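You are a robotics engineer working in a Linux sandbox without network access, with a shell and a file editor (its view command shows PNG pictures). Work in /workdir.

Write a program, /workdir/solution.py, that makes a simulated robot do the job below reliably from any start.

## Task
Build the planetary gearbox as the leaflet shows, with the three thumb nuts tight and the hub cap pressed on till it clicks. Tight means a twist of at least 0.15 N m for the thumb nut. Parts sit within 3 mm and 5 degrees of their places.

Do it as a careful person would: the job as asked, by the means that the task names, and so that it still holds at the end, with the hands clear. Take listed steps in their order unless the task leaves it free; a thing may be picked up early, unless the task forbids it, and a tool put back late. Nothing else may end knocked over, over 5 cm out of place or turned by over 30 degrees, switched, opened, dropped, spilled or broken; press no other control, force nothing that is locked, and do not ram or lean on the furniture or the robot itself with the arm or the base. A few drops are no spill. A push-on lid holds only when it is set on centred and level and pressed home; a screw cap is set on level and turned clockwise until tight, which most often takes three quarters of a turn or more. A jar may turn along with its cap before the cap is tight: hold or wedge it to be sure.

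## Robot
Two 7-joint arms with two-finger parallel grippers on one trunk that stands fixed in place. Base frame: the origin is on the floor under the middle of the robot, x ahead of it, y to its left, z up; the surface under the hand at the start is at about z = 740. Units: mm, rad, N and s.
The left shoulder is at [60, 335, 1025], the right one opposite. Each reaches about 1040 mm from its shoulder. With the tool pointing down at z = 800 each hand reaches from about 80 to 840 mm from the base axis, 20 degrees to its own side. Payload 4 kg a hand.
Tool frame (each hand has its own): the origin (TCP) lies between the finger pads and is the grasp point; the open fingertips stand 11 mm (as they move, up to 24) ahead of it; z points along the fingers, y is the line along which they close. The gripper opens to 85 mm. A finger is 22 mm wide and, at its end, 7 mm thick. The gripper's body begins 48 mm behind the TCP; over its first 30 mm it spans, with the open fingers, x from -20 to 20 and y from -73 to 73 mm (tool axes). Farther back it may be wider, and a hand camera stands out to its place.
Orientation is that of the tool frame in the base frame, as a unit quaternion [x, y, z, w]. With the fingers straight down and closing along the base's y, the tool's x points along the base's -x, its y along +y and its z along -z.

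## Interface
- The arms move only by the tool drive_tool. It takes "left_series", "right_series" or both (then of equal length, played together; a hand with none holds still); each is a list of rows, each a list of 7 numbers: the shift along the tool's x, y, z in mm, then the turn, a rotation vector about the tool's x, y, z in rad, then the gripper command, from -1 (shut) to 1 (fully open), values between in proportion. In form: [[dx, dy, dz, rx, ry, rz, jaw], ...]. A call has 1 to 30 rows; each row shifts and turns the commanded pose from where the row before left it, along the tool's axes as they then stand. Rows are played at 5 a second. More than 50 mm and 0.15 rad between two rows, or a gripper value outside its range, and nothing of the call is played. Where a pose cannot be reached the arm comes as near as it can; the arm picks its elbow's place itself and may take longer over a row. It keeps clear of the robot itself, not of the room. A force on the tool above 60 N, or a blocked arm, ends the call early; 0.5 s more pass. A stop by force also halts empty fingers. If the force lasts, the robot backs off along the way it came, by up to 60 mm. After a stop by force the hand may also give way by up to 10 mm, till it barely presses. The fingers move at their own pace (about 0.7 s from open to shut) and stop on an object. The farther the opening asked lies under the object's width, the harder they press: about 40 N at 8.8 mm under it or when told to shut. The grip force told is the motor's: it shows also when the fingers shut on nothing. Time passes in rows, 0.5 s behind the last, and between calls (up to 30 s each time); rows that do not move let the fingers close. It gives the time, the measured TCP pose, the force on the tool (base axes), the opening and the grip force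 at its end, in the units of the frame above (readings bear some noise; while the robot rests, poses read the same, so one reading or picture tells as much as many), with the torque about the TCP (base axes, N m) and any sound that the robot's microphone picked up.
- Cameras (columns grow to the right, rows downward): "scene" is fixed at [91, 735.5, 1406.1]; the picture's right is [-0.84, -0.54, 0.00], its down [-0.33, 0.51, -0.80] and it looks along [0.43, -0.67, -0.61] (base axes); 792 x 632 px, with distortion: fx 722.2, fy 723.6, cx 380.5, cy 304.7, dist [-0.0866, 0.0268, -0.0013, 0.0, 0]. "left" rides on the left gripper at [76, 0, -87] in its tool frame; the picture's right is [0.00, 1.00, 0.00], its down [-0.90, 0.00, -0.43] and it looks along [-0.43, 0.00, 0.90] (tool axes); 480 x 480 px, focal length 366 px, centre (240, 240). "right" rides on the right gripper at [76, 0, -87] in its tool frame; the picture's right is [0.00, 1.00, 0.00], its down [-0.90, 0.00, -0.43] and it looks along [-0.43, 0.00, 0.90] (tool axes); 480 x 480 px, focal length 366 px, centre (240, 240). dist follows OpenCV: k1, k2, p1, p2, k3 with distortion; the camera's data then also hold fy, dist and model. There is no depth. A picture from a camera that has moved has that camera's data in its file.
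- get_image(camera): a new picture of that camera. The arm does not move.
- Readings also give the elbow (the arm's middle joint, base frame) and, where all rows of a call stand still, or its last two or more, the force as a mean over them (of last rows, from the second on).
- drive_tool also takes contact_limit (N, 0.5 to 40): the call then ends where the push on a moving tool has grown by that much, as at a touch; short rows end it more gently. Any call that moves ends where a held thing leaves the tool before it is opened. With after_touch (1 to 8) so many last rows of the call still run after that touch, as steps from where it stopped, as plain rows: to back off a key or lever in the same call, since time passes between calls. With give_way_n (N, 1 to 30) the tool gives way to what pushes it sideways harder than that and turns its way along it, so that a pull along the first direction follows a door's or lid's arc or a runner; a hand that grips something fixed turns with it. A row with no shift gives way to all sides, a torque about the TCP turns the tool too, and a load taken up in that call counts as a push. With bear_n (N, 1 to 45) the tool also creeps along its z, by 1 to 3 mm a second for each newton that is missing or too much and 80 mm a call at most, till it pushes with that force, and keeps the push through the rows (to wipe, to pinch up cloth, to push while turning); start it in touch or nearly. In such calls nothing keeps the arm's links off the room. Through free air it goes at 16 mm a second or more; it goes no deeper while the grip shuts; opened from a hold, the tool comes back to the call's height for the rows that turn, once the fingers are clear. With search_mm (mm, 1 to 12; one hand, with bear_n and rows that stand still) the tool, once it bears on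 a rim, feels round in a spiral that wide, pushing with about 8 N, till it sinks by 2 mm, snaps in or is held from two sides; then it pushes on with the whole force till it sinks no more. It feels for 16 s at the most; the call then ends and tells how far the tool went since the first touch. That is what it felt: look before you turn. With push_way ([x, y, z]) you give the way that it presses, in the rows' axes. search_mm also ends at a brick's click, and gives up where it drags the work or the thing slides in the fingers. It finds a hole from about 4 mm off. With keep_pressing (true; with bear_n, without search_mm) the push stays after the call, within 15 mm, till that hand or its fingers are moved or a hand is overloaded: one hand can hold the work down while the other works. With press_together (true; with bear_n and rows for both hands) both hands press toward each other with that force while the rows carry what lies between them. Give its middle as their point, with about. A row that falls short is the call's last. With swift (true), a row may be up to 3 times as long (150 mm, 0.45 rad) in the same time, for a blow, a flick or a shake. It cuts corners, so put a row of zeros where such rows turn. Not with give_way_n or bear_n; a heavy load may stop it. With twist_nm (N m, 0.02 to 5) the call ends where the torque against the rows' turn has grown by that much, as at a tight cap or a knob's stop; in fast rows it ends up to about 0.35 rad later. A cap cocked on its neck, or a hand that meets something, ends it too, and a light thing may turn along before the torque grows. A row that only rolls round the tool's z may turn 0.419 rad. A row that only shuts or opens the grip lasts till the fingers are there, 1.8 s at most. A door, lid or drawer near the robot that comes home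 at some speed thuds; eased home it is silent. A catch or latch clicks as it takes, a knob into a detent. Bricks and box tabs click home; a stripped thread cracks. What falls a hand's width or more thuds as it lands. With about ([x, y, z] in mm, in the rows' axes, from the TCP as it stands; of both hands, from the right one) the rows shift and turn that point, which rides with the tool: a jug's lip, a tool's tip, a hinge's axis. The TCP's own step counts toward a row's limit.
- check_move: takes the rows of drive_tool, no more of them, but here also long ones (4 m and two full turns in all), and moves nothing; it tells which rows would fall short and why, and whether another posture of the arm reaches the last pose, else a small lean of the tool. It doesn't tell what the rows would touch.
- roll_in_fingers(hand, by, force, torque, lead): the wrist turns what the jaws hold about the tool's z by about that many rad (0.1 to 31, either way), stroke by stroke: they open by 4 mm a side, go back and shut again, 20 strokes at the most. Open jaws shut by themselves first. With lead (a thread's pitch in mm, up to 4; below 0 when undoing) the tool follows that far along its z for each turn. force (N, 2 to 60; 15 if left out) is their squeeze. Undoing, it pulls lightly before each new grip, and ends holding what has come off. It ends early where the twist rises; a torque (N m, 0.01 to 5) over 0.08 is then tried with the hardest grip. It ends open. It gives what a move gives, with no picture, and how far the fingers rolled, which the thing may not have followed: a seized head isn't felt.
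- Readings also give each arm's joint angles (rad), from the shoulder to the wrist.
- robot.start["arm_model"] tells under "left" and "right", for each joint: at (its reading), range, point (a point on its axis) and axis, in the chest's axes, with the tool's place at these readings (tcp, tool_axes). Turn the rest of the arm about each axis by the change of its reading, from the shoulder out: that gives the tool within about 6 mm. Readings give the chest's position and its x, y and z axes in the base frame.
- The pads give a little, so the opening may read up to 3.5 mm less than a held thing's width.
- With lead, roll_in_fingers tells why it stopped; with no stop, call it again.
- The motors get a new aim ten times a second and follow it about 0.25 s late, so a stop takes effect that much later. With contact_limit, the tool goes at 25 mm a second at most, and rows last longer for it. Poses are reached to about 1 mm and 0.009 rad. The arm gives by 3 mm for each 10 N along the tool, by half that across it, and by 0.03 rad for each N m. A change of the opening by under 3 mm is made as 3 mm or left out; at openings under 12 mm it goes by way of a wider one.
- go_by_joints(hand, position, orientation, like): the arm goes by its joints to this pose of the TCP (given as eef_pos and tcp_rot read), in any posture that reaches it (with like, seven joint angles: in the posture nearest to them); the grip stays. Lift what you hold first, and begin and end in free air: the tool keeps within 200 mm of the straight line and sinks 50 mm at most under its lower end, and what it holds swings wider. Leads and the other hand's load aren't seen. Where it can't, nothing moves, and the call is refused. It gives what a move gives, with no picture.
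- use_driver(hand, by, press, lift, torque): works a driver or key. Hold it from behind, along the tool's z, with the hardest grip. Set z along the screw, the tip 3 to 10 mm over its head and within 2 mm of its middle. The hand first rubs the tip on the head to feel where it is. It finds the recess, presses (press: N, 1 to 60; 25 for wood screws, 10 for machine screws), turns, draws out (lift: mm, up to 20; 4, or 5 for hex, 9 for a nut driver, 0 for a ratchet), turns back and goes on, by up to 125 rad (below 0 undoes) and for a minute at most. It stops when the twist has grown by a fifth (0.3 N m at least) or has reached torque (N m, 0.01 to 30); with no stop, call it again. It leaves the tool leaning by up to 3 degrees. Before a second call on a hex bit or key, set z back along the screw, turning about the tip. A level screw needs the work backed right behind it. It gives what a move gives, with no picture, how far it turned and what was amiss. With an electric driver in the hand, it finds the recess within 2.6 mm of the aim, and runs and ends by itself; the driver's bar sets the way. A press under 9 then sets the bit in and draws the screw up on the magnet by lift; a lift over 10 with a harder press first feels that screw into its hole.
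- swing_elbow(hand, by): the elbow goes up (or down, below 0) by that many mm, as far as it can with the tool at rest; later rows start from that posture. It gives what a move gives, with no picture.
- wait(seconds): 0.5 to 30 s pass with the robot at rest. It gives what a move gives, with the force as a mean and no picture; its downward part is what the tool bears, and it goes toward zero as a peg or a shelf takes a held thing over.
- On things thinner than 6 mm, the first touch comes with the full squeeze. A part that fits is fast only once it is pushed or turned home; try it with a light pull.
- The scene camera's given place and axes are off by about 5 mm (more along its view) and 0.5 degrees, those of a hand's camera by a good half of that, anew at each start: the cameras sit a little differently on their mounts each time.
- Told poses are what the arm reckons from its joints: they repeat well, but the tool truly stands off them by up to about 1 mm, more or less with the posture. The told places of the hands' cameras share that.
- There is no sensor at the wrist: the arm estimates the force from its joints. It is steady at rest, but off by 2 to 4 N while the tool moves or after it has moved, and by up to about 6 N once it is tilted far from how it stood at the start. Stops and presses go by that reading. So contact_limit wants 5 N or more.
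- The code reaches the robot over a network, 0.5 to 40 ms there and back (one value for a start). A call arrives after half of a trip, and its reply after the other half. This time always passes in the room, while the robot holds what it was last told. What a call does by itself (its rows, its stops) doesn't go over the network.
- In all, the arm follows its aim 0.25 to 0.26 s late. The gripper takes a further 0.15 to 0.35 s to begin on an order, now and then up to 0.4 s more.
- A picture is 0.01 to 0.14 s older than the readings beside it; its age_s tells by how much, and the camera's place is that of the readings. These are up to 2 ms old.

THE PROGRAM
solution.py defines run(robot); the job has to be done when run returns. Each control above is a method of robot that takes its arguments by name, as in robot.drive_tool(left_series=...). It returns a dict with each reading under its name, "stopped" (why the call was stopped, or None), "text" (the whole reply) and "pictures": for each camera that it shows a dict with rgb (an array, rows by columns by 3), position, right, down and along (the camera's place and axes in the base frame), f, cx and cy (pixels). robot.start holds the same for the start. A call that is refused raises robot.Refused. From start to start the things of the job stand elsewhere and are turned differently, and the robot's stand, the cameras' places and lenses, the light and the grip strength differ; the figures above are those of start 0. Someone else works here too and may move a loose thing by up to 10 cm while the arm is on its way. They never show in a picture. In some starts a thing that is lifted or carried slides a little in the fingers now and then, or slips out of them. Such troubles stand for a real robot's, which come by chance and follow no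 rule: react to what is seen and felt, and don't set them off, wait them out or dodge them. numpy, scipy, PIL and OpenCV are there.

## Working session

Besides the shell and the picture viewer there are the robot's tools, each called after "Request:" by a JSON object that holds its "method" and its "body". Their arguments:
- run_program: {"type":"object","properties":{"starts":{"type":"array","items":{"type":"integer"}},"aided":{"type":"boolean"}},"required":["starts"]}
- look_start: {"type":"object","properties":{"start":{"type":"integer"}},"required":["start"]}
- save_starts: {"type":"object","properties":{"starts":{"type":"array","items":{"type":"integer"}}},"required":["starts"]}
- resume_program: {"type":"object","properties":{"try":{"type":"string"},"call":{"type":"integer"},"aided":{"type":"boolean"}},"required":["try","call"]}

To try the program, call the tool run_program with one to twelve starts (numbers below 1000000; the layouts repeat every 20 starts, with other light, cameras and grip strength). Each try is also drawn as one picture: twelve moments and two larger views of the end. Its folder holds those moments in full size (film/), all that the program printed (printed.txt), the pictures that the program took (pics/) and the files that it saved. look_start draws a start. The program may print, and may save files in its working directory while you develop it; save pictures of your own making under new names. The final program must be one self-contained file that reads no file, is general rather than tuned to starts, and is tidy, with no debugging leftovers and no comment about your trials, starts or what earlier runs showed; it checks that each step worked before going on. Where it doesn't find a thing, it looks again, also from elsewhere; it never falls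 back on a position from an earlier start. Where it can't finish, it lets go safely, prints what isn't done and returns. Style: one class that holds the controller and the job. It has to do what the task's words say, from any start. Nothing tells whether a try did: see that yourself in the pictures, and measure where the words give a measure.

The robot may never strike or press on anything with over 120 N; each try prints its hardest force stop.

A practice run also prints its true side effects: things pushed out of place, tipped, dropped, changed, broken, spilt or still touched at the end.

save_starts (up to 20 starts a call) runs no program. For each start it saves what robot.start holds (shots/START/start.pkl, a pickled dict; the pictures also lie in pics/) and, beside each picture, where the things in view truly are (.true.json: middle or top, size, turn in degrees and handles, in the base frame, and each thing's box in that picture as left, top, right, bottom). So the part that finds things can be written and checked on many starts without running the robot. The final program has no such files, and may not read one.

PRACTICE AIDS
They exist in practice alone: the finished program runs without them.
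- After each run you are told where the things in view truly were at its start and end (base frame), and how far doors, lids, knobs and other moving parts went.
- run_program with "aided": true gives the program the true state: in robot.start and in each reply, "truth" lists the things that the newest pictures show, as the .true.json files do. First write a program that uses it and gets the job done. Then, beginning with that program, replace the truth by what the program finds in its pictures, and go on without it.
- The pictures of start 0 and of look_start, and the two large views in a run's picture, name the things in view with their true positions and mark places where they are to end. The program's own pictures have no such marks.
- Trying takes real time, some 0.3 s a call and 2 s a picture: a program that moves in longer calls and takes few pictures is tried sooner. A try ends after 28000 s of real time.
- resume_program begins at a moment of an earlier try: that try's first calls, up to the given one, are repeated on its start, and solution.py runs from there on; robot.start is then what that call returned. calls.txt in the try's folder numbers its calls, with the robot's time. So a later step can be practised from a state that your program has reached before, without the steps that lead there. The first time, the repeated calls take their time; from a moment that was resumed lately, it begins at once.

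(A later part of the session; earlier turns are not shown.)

```bash
cd /workdir; ls dev; wc -l dev/*.py solution.py; cat dev/build.sh
```

```text
E1.py
E10.py
E11.py
E2.py
E3.py
E4.py
E5.py
E6.py
E7.py
E8.py
E9.py
F.py
R.py
S.py
SF.py
T.py
X_log.py
a_const.py
a_head.py
b_geom.py
base.py
build.sh
c_fit.py
d_move.py
e_survey.py
f_room.py
g_pick.py
h_place.py
i_fasten.py
j_job.py
resume.sh
vis.py
z_tail.py
    13 dev/E1.py
    18 dev/E10.py
    26 dev/E11.py
    32 dev/E2.py
    25 dev/E3.py
    13 dev/E4.py
    27 dev/E5.py
    23 dev/E6.py
    65 dev/E7.py
    51 dev/E8.py
    40 dev/E9.py
    11 dev/F.py
    18 dev/R.py
    28 dev/S.py
    15 dev/SF.py
   136 dev/T.py
   175 dev/X_log.py
   186 dev/a_const.py
    14 dev/a_head.py
   119 dev/b_geom.py
    36 dev/base.py
   163 dev/c_fit.py
   220 dev/d_move.py
   418 dev/e_survey.py
   104 dev/f_room.py
   201 dev/g_pick.py
   149 dev/h_place.py
   155 dev/i_fasten.py
   111 dev/j_job.py
    95 dev/vis.py
     4 dev/z_tail.py
  1844 solution.py
  4535 total
#!/bin/sh
# usage: build.sh [experiment file]; without one builds the final program
cd /workdir
if [ -n "$1" ]; then cat dev/a_head.py dev/a_const.py $(LC_ALL=C ls dev/[b-u]_*.py) dev/X_log.py "$@" > solution.py
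else cat dev/a_head.py dev/a_const.py $(LC_ALL=C ls dev/[b-u]_*.py) dev/z_tail.py > solution.py; fi
python3 -m py_compile solution.py
```

```bash
cd /workdir; sed -n 1,520p solution.py
```

```text
"""Builds the planetary gearbox of the leaflet with two arms and their hand cameras.

Lengths are in mm and angles in rad. A pose is a 4 x 4 matrix. A part's own frame has its
origin in the middle of its foot and z along its axis, as it stands in the gearbox.
"""
from collections import namedtuple
from contextlib import suppress
from types import SimpleNamespace

import cv2
import numpy as np
from scipy.optimize import least_squares
from scipy.spatial.transform import Rotation

Lobed = namedtuple("Lobed", "count corners")  # the corners of one lobe, as (degrees, radius)
# edges names those of a solid's outer edges that show in pictures: (f)oot, (t)op, (s)ides
Solid = namedtuple("Solid", "foot top outer inner edges x y", defaults=(0, "fts", 0, 0))
Rim = namedtuple("Rim", "z outline x y", defaults=(0, 0))
# fold: in how many turns about its axis a shape looks the same (0: in all)
Shape = namedtuple("Shape", "colour fold solids rims gap", defaults=((), 1.0))
Fit = namedtuple("Fit", "pose support count")
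Part = namedtuple("Part", "name pose support hand")  # hand: whose camera has measured it
# band: the heights where the pads may bear; levels: those that the fingertips may go down to;
# fold and phase (degrees): the ways round the part's axis; middle: how far from that axis;
# ledge: the height of what stands out under the band
Grip = namedtuple("Grip", "width band levels fold phase middle ledge", defaults=(24, 0, 0, -np.inf))
# tool is the tool's pose in the part's frame
Hold = namedtuple("Hold", "hand tool width opening cost")
# goal is the pose to which the part is carried: its seat, or else a better place on the table
Plan = namedtuple("Plan", "cost part hold goal seats")
# entry: the height where the part meets its pin or hole; across and period (degrees): how the fingers may stand
# play: how far above its seat the part may stand when it is let go
Seat = namedtuple("Seat", "name x y z entry across period play", defaults=(0, 0, 3.0))

UP = np.array([0.0, 0.0, 1.0])
TABLE = 740.0
BOARD_TOP = TABLE + 9
PEG_SHOULDER = BOARD_TOP + 5.5
SIDE = {"left": 1, "right": -1}
OTHER = {"left": "right", "right": "left"}

# The robot
DOWN = np.diag([-1.0, 1.0, -1.0, 1.0])
# Openings, and how far the fingertips stand ahead of the TCP at each
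FINGER_REACH = ((0, 21, 34, 51, 68, 85), (24.2, 24.2, 23.2, 20.7, 17.0, 11.0))
CAMERA_PLACE = (76.3, 0.0, -87.2)
CAMERA_AXES = ((0, -0.9024, -0.4309), (1, 0, 0), (0, -0.4309, 0.9024))
SHOULDER = (60.0, 335.0, 1025.0)
RESTING_JOINTS = [-0.16, 0.0, 0.0, 1.9, 0.0, 1.25, 1.73]
WRIST_BEHIND_TCP = 309.4
UPPER_ARM, FOREARM = 420.7, 314.3
# Low and high corners of boxes in the tool's frame
HAND_BODY = [((-20, -73, -78), (20, 73, -48)), ((55, -19, -110), (100, 19, -84)),
             ((-57, -38, -125), (40, 38, -86)), ((-40, -45, -170), (82, 45, -140))]
WRIST = ((-50, -50, -370), (50, 50, -170))

# Pictures and maps
FAINT_EDGE = 0.03
# The support of a fit: the least for a shape that is there, for one to rely on, and for one that leaves no doubt
SEEN, SURE, PLAIN = 0.35, 0.4, 0.52
MAP_CORNER, MAP_CELL, MAP_SIZE = np.array([150.0, -860.0]), 2.0, (400, 860)

# Handling
TRIES = 10
LEVEL = np.radians(7)  # a part that leans less than this counts as level
APPROACH = 36.0  # how far before its grasp the hand takes a last look
HOVER = 64.0  # how high over the plate's underside a part is brought to the gearbox
NUDGES = ((0, 0), (0, 0), (-0.7, 0), (0.7, 0), (0, 0.7), (0, -0.7), (-1.4, 0), (1.4, 0))
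WRIGGLES = {"planet": (0.12, -0.24, -0.12, 0.48, -0.24), "ring": (0.04, -0.08, -0.04, 0.16, -0.08),
            "wheel": (0.14,) * 9}

# Nuts and cap
THREAD_PITCH = 1.25
KNURL_STEP = np.radians(30)
STROKE = 6.5 * KNURL_STEP
LIGHT_GRIP, ROUND_NUT = 21.5, 33.0  # openings: the light grip slips on a nut before the plate would turn
TIGHT, WELL_TIGHT = 0.15, 0.19  # N m
SLIP_LEVER = 0.0054  # N m that the pads hold on a nut for each N of grip force
NUT_STIFFNESS = 0.6  # N m for each rad that a seated nut turns on
NUT_PRESS, CAP_PRESS = 45.0, 32.0  # N
ARM_GIVE = 34.0  # how far the aim may lie from the pressing tool before the arm counts as blocked

# The things of the job
PINS = [(36 * np.cos(a), 36 * np.sin(a)) for a in np.radians([90, 210, 330])]
SCREWS = [(x, y) for x in (-65, 65) for y in (-65, 65)]
PLATE_EDGE = Lobed(4, [(41.08, 103.48), (43.6, 105.86), (46.4, 105.86), (48.92, 103.48)])
BOARD_HALF = (145, 135)
BOARD_EDGE = Lobed(2, [(42.955, 198.12), (137.045, 198.12)])
TEETH = Lobed(12, [(-7.9, 14.5), (-6.6, 17.7), (-2.4, 20.7), (2.4, 20.7), (6.6, 17.7), (7.9, 14.5)])
RING_TEETH = Lobed(36, [(-3.5, 57.3), (-2.5, 53.8), (-1.0, 51.2), (1.0, 51.2), (2.5, 53.8), (3.5, 57.3)])
SOCKET = Lobed(6, [(0, 7.2)])
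KNURL = Lobed(12, [(-15, 11.6), (0, 12.5)])
WHEEL_EDGE = Lobed(8, [(-22.5, 22.9), (-12, 23.7), (-4, 24.9), (4, 24.9), (12, 23.7)])
SPIDER_HUB = [(a, 17) for a in np.linspace(111.4, 188.6, 9)]
SPIDER_BOSS = 36j + 10.4j * np.exp(1j * np.radians(np.arange(-143, 144, 11)))
SPIDER_ARMS = Lobed(3, [(77.5, 28.5), (102.5, 28.5)] + SPIDER_HUB)
SPIDER_EDGE = Lobed(3, [(np.angle(p, deg=True), abs(p)) for p in SPIDER_BOSS] + SPIDER_HUB)
SHAPES = {
    "plate": Shape("grey", 1, [Solid(0, 7.6, PLATE_EDGE, 0, "t")] + [Solid(8, 50, 3.8, 0, "s", *p) for p in PINS],
                   [Rim(9.9, 65.15), Rim(9.9, 58.15), Rim(16.1, 2.8)] + [Rim(7.0, 4.2, *p) for p in SCREWS]
                   + [Rim(52, 2.95, *p) for p in PINS] + [Rim(8.6, 6.3, *p) for p in PINS + [(0, 0)]], 2.0),
    "board": Shape("wood", 2, [Solid(0, 9, BOARD_EDGE, 0, "t")], (), 5.0),
    "bearing": Shape("grey", 0, [Solid(0, 7, 10.9, 4.6, "s")],
                     [Rim(z, r) for z in (0, 7) for r in (10.55, 9.35, 6.2, 4.6)], 0.8),
    "sun": Shape("yellow", 6, [Solid(0, 7, 14.3, 11, "f"), Solid(7, 13.9, 14.6, 0, "t"),
                               Solid(1.5, 12, TEETH, 14, "ft"), Solid(14, 25, 10.1, SOCKET, "ts")],
                 [Rim(0, 11), Rim(25, SOCKET)]),
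    "planet": Shape("orange", 12, [Solid(0, 7, 14.3, 11, "f"), Solid(7, 13.9, 14.6, 7.9, "t"),
                                   Solid(1.5, 12, TEETH, 14, "ft")],
                    [Rim(0, 11), Rim(6.8, 7.8), Rim(13.3, 7.55)]),
    "ring": Shape("teal", 36, [Solid(0, 13.6, 64.4, 57.5, "ft"), Solid(0.8, 13.2, 60, RING_TEETH, "")],
                  [Rim(0.8, RING_TEETH), Rim(13.2, RING_TEETH)], 1.5),
    "spacer": Shape("grey", 0, [Solid(0, 18, 6.85, 4.7)], [Rim(0.6, 4.2), Rim(17.4, 4.2)], 0.7),
    "spider": Shape("grey", 3, [Solid(0.3, 7.7, SPIDER_ARMS, 11, "")]
                    + [Solid(0.3, 7.7, 10.4, 5.5, "s", *p) for p in PINS],
                    [Rim(z, SPIDER_EDGE) for z in (0.3, 7.7)] + [Rim(z, 11) for z in (0.4, 7.6)]
                    + [Rim(z, 5.5, *p) for z in (0, 8) for p in PINS]),
    "nut": Shape("yellow", 12, [Solid(0, 4, 8, 5, "fs"), Solid(4, 14.1, KNURL, 5)],
                 [Rim(0.6, 4.55), Rim(13.4, 4.55)], 0.8),
    "wheel": Shape("blue", 8, [Solid(0, 11, 6.5, 0, "fs"), Solid(11, 35, 7.8, 0, "fs"),
                               Solid(35.3, 46.8, WHEEL_EDGE, 4.7)], [Rim(46.3, 4.25)]),
    "cap": Shape("grey", 0, [Solid(0.6, 5, 3.9, 0, "s"), Solid(5, 13.3, 11), Solid(13.3, 15.2, 9.2, 0, "t")],
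                 [Rim(0, 3.3)], 0.8),
}
TWO_FACED = ("bearing", "ring", "spacer", "spider")
GRIPS = {
    "bearing": Grip(22, (0.5, 6.5), (1.5,)),
    "sun": Grip(20, (14.5, 24.5), (15.5, 17.5), ledge=14.5),
    "planet": Grip(40.2, (2, 12), (3.5, 6), 12, 15),
    "ring": Grip(14, (1, 13), (3,), 36, 0, 57.8),
    "spacer": Grip(14, (1, 17), (10,)),
    "spider": Grip(63.5, (0.5, 7.5), (1.5,), 3, 0, 15.25),
    "nut": Grip(25, (4.5, 13.5), (5.5, 7.5)),
    "wheel": Grip(50, (36, 46), (37.5,)),
    "cap": Grip(22, (5.5, 13), (6.5,)),
}
# How far over its rim the fingertips have to reach to take a part by its two faces
FACE_BITES = {"bearing": 7, "sun": 14, "planet": 10, "spacer": 7, "spider": 12, "nut": 7.5}
# The least, the usual and the largest area in mm² of a part's patch in a picture from above
AREAS = {"bearing": (60, 400, 650), "sun": (650, 1150, 1900), "planet": (400, 1050, 1800),
         "ring": (5000, 14400, 20000), "spacer": (50, 170, 420), "spider": (600, 2400, 3500),
         "nut": (230, 470, 750), "wheel": (650, 2100, 3200), "cap": (170, 400, 650)}
MISTAKABLE = {"bearing": 0.5, "spacer": 0.43, "cap": 0.43}  # the support that tells them from other grey things
BRIGHT = ("spacer", "cap")  # lighter than the wood, which the pegs of the boards are not
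# How high a loose part of each colour may stand over the table
TALLEST = {"grey": 31, "yellow": 40, "orange": 42, "teal": 26, "blue": 60}
LEAFLET = [
    Seat("bearing", 0, 0, 9.5, 16, 0, 60),
    *[Seat("bearing", *pin, 9.5, 52, 120 * k, 180) for k, pin in enumerate(PINS)],
    Seat("sun", 0, 0, 9.5, 16.5),
    *[Seat("planet", *pin, 9.5, 23.5, 120 * k, 180) for k, pin in enumerate(PINS)],
    Seat("ring", 0, 0, 10, 23.5, 30, 120),
    *[Seat("spacer", *pin, 16.5, 52, 120 * k, 180) for k, pin in enumerate(PINS)],
    Seat("spider", 0, 0, 34.5, 52),
    *[Seat("nut", *pin, 42.8, 52, play=8.6) for pin in PINS],
    Seat("wheel", 0, 0, 24, 34.5),
    Seat("cap", 0, 0, 66.5, 71, play=3.6),
]
# Pegs and holders of the parts boards, from a board's middle
FIXTURES = {
    "left": [(-105, y) for y in (-90, -30, 30, 90)] + [(35, y) for y in (-70, 10, 90)],
    "right": [(-110, y) for y in (-85, -20, 40, 100)] + [(-30, -85), (88, -78)],
}


class Setback(Exception):
    """A step went wrong and can be tried anew."""


class Unfinished(Exception):
    """The job cannot go on."""


class GearboxBuilder:
    """The controller of both arms and the job."""

    def __init__(self, robot):
        self.robot = robot
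        self.reading = robot.start
        self.models = {name: self.model(shape) for name, shape in SHAPES.items()}
        self.nominal_mount = self.pose(CAMERA_PLACE, Rotation.from_matrix(CAMERA_AXES).as_matrix())
        self.mount = dict.fromkeys(SIDE, self.nominal_mount)
        self.aim = {hand: self.tool(hand) for hand in SIDE}
        self.opening = dict.fromkeys(SIDE, 85.0)
        self.random = np.random.default_rng(0)
        self.wood = {}
        self.plate = None
        self.boards = []
        self.ground = np.full(MAP_SIZE, TABLE, np.float32)
        self.clutter = self.ground.copy()
        self.top_of_table = np.ones(MAP_SIZE, bool)
        self.table_ends = dict.fromkeys(SIDE, np.inf)
        self.sightings = []
        self.built = []
        self.working = "left"
        self.held = None
        self.bad_grasps = []
        self.snug = None
        self.clicked = False

    # ------------------------------------------------------------------ geometry

    @staticmethod
    def pose(shift=(0, 0, 0), turn=(0, 0, 0)):
        """The pose with this origin and this rotation (a vector or a matrix)."""
        turn = np.asarray(turn, float)
        out = np.eye(4)
        out[:3, :3] = turn if turn.ndim == 2 else cv2.Rodrigues(turn)[0]
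        out[:3, 3] = shift
        return out

    @classmethod
    def spin(cls, angle):
        return cls.pose(turn=(0, 0, angle))

    @classmethod
    def lifted(cls, pose, height):
        return cls.pose((0, 0, height)) @ pose

    @classmethod
    def backed(cls, tool, distance):
        return tool @ cls.pose((0, 0, -distance))

    @staticmethod
    def rotvec(matrix):
        return Rotation.from_matrix(matrix[..., :3, :3]).as_rotvec()

    @classmethod
    def apart(cls, a, b):
        """How far two poses lie apart, with a turn counted at a lever of 100 mm."""
        between = np.linalg.inv(a) @ b
        return np.linalg.norm(between[:3, 3]) + 100 * np.linalg.norm(cls.rotvec(between))

    @staticmethod
    def beside(a, b):
        """How far two places lie apart as seen from above."""
        return np.linalg.norm(a[..., :2] - b[..., :2], axis=-1)

    @staticmethod
    def carry(pose, points):
        return np.asarray(points, float) @ pose[:3, :3].T + pose[:3, 3]

    @staticmethod
    def carry_all(poses, points):
        return points @ np.swapaxes(poses[:, :3, :3], 1, 2) + poses[:, None, :3, 3]

    @staticmethod
    def corners(low, high):
        return np.array(np.meshgrid(*zip(low, high))).reshape(3, -1).T

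    @staticmethod
    def wrap(angle, period=2 * np.pi):
        return (angle + period / 2) % period - period / 2

    @staticmethod
    def tilt(pose):
        return np.arccos(np.clip(pose[2, 2], -1, 1))

    @staticmethod
    def yaw(pose):
        return np.arctan2(pose[1, 0] - pose[0, 1], pose[0, 0] + pose[1, 1])

    @classmethod
    def on_table(cls, pose):
        """The pose set down flat on the table."""
        return cls.pose((*pose[:2, 3], TABLE), cls.yaw(pose) * UP)

    @staticmethod
    def polygon(outline):
        """The corners of a radius or of a Lobed outline."""
        if isinstance(outline, Lobed):
            angle = np.radians([a + 360 * k / outline.count
                                for k in range(outline.count) for a, _ in outline.corners])
            radius = np.tile([r for _, r in outline.corners], outline.count)
        else:
            angle, radius = np.linspace(0, 2 * np.pi, 72, endpoint=False), outline
        return np.c_[radius * np.cos(angle), radius * np.sin(angle)]

    @classmethod
    def along_outline(cls, outline, gap):
        """Evenly spaced points on an outline, and its direction there."""
        corners = cls.polygon(outline)
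        sides = np.roll(corners, -1, 0) - corners
        length = np.linalg.norm(sides, axis=1)
        ends = np.cumsum(length)
        count = max(12, int(ends[-1] / gap))
        at = (np.arange(count) + 0.5) * ends[-1] / count
        k = np.searchsorted(ends, at)
        way = sides[k] / length[k, None]
        return corners[k] + way * (at - ends[k] + length[k])[:, None], way

    @classmethod
    def radii(cls, outline):
        """An outline's radius for each whole degree from -180 to 180."""
        points, _ = cls.along_outline(outline or 1e-3, 0.1)
        return np.interp(np.arange(-180, 181), np.degrees(np.arctan2(points[:, 1], points[:, 0])),
                         np.linalg.norm(points, axis=1), period=360)

    @classmethod
    def model(cls, shape):
        """What the camera can see of a shape: points on its edges, and its solids."""
        rims = [Rim(z, s.outer, s.x, s.y) for s in shape.solids
                for z, key in ((s.foot, "f"), (s.top, "t")) if key in s.edges]
        points, ways = [], []
        for rim in rims + list(shape.rims):
            xy, way = cls.along_outline(rim.outline, shape.gap)
            points.append(np.c_[xy + (rim.x, rim.y), np.full(len(xy), rim.z)])
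            ways.append(np.c_[way, np.zeros(len(xy))])
        hulls = []
        for s in shape.solids:
            xy = cls.along_outline(s.outer, 4.0)[0] + (s.x, s.y)
            hulls.append(np.vstack([np.c_[xy, np.full(len(xy), z)] for z in (s.foot, s.top)]))
        height = max(s.top for s in shape.solids)
        return SimpleNamespace(
            shape=shape, points=np.vstack(points), ways=np.vstack(ways), hulls=hulls,
            tables=[(s, cls.radii(s.outer), cls.radii(s.inner)) for s in shape.solids],
            height=height, middle=np.array([0, 0, height / 2]),
            radius=max(np.linalg.norm(h[:, :2], axis=1).max() for h in hulls))

    # ------------------------------------------------------------------ fitting shapes to pictures

    @staticmethod
    def best(fits):
        return max(fits, key=lambda fit: fit.support)

    def make_view(self, hand, picture, tool, width):
        """A picture with the hand's state, its colour slopes and its hues."""
        rgb = cv2.GaussianBlur(picture["rgb"].astype(np.float32), (0, 0), 0.7)
        mixed = rgb @ np.float32([[1 / 3, 0.8, 0.4], [1 / 3, -0.8, 0.4], [1 / 3, 0, -0.8]])
        level = cv2.GaussianBlur(mixed[..., 0], (0, 0), 3)[..., None] + 40
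        slopes = [cv2.Scharr(mixed, cv2.CV_32F, *way) / (32 * level) for way in ((1, 0), (0, 1))]
        logs = np.log(rgb + 6)
        return SimpleNamespace(
            hand=hand, tool=tool, width=width, focal=picture["f"], slopes=slopes, light=mixed[..., 0],
            centre=np.array([picture["cx"], picture["cy"]]) - 0.5, hue=logs[..., :2] - logs[..., 1:])

    def camera(self, view):
        return view.tool @ self.mount[view.hand]

    def project(self, view, points):
        camera = self.camera(view)
        local = (points - camera[:3, 3]) @ camera[:3, :3]
        return view.centre + view.focal * local[..., :2] / np.maximum(local[..., 2:], 1.0)

    def ray(self, view, pixel):
        """The camera's place and the unit direction through a pixel."""
        camera = self.camera(view)
        way = camera[:3, :3] @ np.r_[(pixel - view.centre) / view.focal, 1]
        return camera[:3, 3], way / np.linalg.norm(way)

    def on_level(self, view, pixel, z):
        eye, way = self.ray(view, pixel)
        return eye + way * (z - eye[2]) / way[2]

    @staticmethod
    def tip(width):
        """How far the fingertips stand ahead of the TCP at this opening."""
        return float(np.interp(width, *FINGER_REACH))

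    def finger_boxes(self, width):
        """Low and high corners of boxes round the finger on the tool's +y side."""
        tip, half = self.tip(width), width / 2
        return [((-11, half, tip - 38), (11, half + 7, tip)),
                ((-9, half + 7, tip - 38), (9, half + 13, tip - 7)),
                ((-19, max(half - 6, 0), -80), (19, max(half + 30, 45), tip - 36))]

    def behind_fingers(self, view, points, margin):
        to_tool = np.linalg.inv(view.tool)
        eye = self.mount[view.hand][:3, 3]
        way = self.carry(to_tool, points) - eye + 1e-9
        hidden = np.zeros(len(points), bool)
        for low, high in self.finger_boxes(view.width):
            for side in ((1, 1, 1), (1, -1, 1)):
                a = ((np.array(low) - margin) * side - eye) / way
                b = ((np.array(high) + margin) * side - eye) / way
                hidden |= np.minimum(a, b).max(1) < np.minimum(np.maximum(a, b).min(1), 1)
        return hidden

    @staticmethod
    def behind_solids(model, points, eye):
        """Which points a shape hides from the eye, all in the shape's frame."""
        way = eye - points
        way = way / np.linalg.norm(way, axis=1, keepdims=True) + 1e-9
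        hidden = np.zeros(len(points), bool)
        flat = (way[:, :2] ** 2).sum(1)
        for solid, outer, inner in model.tables:
            offset = points[:, :2] - (solid.x, solid.y)
            nearest = -(offset * way[:, :2]).sum(1) / flat
            half = np.sqrt(np.maximum(nearest ** 2 - ((offset ** 2).sum(1) - outer.max() ** 2) / flat, 0))
            levels = (np.array([[solid.foot + 0.1], [solid.top - 0.1]]) - points[:, 2]) / way[:, 2]
            first = np.maximum(np.maximum(levels.min(0), nearest - half), 0.4)
            last = np.minimum(levels.max(0), nearest + half)
            k = np.flatnonzero((last > first) & ~hidden)
            at = first[k, None] + (last - first)[k, None] * np.linspace(0, 1, 7)
            x, y = offset[k, :1] + way[k, :1] * at, offset[k, 1:] + way[k, 1:2] * at
            radius, degree = np.hypot(x, y), (np.degrees(np.arctan2(y, x)) + 180.5).astype(int)
            hidden[k] = ((radius < outer[degree] - 0.12) & (radius > inner[degree] + 0.12)).any(1)
        return hidden

    def visible_edges(self, model, pose, view, others):
        """Edge points and directions, in the shape's frame, that this view should show."""
        eye = self.camera(view)[:3, 3]
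        own_eye = self.carry(np.linalg.inv(pose), eye)
        points, ways = [model.points], [model.ways]
        for solid, outer, _ in model.tables:
            to_eye = own_eye[:2] - (solid.x, solid.y)
            radius = np.percentile(outer, 85)
            if "s" in solid.edges and np.linalg.norm(to_eye) > 1.5 * radius:
                z = np.arange(solid.foot + 0.5, solid.top, model.shape.gap)
                for side in (-1, 1):
                    angle = np.arctan2(to_eye[1], to_eye[0]) + side * np.arccos(radius / np.linalg.norm(to_eye))
                    foot = (solid.x + radius * np.cos(angle), solid.y + radius * np.sin(angle), 0)
                    points.append(foot + np.outer(z, UP))
                    ways.append(np.tile(UP, (len(z), 1)))
        points, ways = np.vstack(points), np.vstack(ways)
        world = self.carry(pose, points)
        pixels = self.project(view, world)
        seen = ((pixels > 4) & (pixels < 2 * view.centre - 4)).all(1)
        seen &= ~self.behind_solids(model, points, own_eye) & ~self.behind_fingers(view, world, 0.5)
        for name, at in others:
            back = np.linalg.inv(at)
            seen &= ~self.behind_solids(self.models[name], self.carry(back, world), self.carry(back, eye))
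        return points[seen], ways[seen]

    def match_edges(self, view, points, ways, reach):
        """For each edge point the way across the edge in the picture, how many pixels that way
        the picture's edge lies, and how well that is supported (0 to 1)."""
        pixels = self.project(view, points)
        along = self.project(view, points + 0.1 * ways) - pixels
        along /= np.linalg.norm(along, axis=1, keepdims=True) + 1e-9
        across = along[:, ::-1] * (1, -1)
        step = 0.5 if reach < 3 else 1.0
        offsets = np.arange(-round(2 * reach / step) - 1, round(2 * reach / step) + 2) * step
        grid = (pixels[:, None] + across[:, None] * offsets[:, None]).astype(np.float32)
        dx, dy = (cv2.remap(slope, grid, None, cv2.INTER_CUBIC) for slope in view.slopes)
        nx, ny = across[:, None, :1].astype(np.float32), across[:, None, 1:].astype(np.float32)
        slope = np.sqrt(((dx * nx + dy * ny) ** 2).sum(2))
        askew = np.sqrt(((dy * nx - dx * ny) ** 2).sum(2))[:, 1:-1]
        before, peak, after = slope[:, :-2], slope[:, 1:-1], slope[:, 2:]
        found = offsets[1:-1] + step * 0.5 * (after - before) / np.maximum(2 * peak - before - after, 1e-6)
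        strength = np.maximum(peak - askew, 0) * ((peak >= before) & (peak > after))
        support = strength / (strength + FAINT_EDGE) * np.exp(-0.5 * (found / reach) ** 2)
        best = np.arange(len(pixels)), support.argmax(1)
        return pixels, across, np.where(support[best] > 0, found[best], 0), support[best]

    def fit(self, name, pose, views, slack, reaches=(5, 3, 2, 1.5, 1, 1), others=(), frame=None):
        """Moves a shape till its edges lie on those of the pictures.

        slack is how far the given pose may be off: three shifts and three turns, in the axes of
        frame. Returns the pose, the mean support of its edges and the number of edge points.
        """
        model, start = self.models[name], pose
        axes = np.eye(3) if frame is None else frame[:3, :3]
        stiffness = np.diag(1 / np.square(slack))
        support = np.zeros(0)
        for turn, reach in enumerate(tuple(reaches) + (1,)):
            if turn % 2 == 0:
                edges = [(view, *self.visible_edges(model, pose, view, others)) for view in views]
            middle = self.carry(pose, model.middle)
            rows, misses, supports = [], [], []
            for view, points, ways in edges:
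                if len(points):
                    world, camera = self.carry(pose, points), self.camera(view)
                    pixels, across, miss, weight = self.match_edges(view, world, ways @ pose[:3, :3].T, reach)
                    lean = ((pixels - view.centre) * across).sum(1) / view.focal
                    depth = (world - camera[:3, 3]) @ camera[:3, 2]
                    pull = np.c_[across, -lean] @ camera[:3, :3].T * (view.focal / depth)[:, None]
                    rows.append(np.c_[pull @ axes, np.cross(world - middle, pull) @ axes])
                    misses.append(miss)
                    supports.append(weight)
            if not rows:
                return Fit(start, 0.0, 0)
            rows, misses, support = np.vstack(rows), np.concatenate(misses), np.concatenate(supports)
            if turn == len(reaches):
                break
            shift = middle - self.carry(start, model.middle)
            gone = np.r_[shift @ axes, self.rotvec(pose @ np.linalg.inv(start)) @ axes]
            weighted = rows.T * support / (reach + 1) ** 2
            change = np.linalg.solve(weighted @ rows + stiffness, weighted @ misses - stiffness @ gone)
            pose = self.pose(middle + axes @ change[:3], axes @ change[3:]) @ self.pose(-middle) @ pose
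        return Fit(pose, float(support.mean()), len(support))


    # ------------------------------------------------------------------ moving

    def tool(self, hand):
        turn = Rotation.from_quat(self.reading[hand + "_tcp_rot"])
        return self.pose(self.reading[hand + "_eef_pos"], turn.as_matrix())

    def width(self, hand):
        return self.reading[hand + "_width"]

    def upright(self, hand, position, turn=0.0):
        """The tool pointing down, turned by so much from the wrist's usual place."""
        return self.pose(position) @ self.spin(SIDE[hand] * np.pi / 2 + turn) @ DOWN

    def wrist_turn(self, hand, tools):
        """The tool's rotation vector from the wrist's usual place."""
        return self.rotvec(tools @ self.upright(hand, (0, 0, 0)).T)

    @staticmethod
    def shoulder(hand):
        return np.array(SHOULDER) * (1, SIDE[hand], 1)

    @staticmethod
    def wrist(tools):
        return tools[..., :3, 3] - WRIST_BEHIND_TCP * tools[..., :3, 2]

    def arm_angles(self, hand, tools):
        """For each pose, with the elbow up: how far the wrist lies from the shoulder, how far it bends,
        the sine of the part of that bend which points down, and how far its last joint turns toward its stop."""
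        x, y, z = np.moveaxis(self.wrist(tools) - self.shoulder(hand), -1, 0)
        far, heading = np.sqrt(x ** 2 + y ** 2 + z ** 2), np.arctan2(y, x)
        cosine = (far ** 2 + FOREARM ** 2 - UPPER_ARM ** 2) / (2 * far * FOREARM)
        slope = np.arcsin(z / far) - np.arccos(np.clip(cosine, -1, 1))
        forearm = np.stack([np.cos(slope) * np.cos(heading), np.cos(slope) * np.sin(heading), np.sin(slope)], -1)
        x, y, z = np.moveaxis((forearm[..., None] * tools[..., :3, :3]).sum(-2), -1, 0)
        about = SIDE[hand] * (heading - self.wrist_turn(hand, tools)[..., 2])
        return (far, np.arccos(np.clip(z, -1, 1)), (z * np.sin(slope) - tools[..., 2, 2]) / np.cos(slope),
                about + self.wrap(np.arctan2(-x, -SIDE[hand] * y) - about))
```

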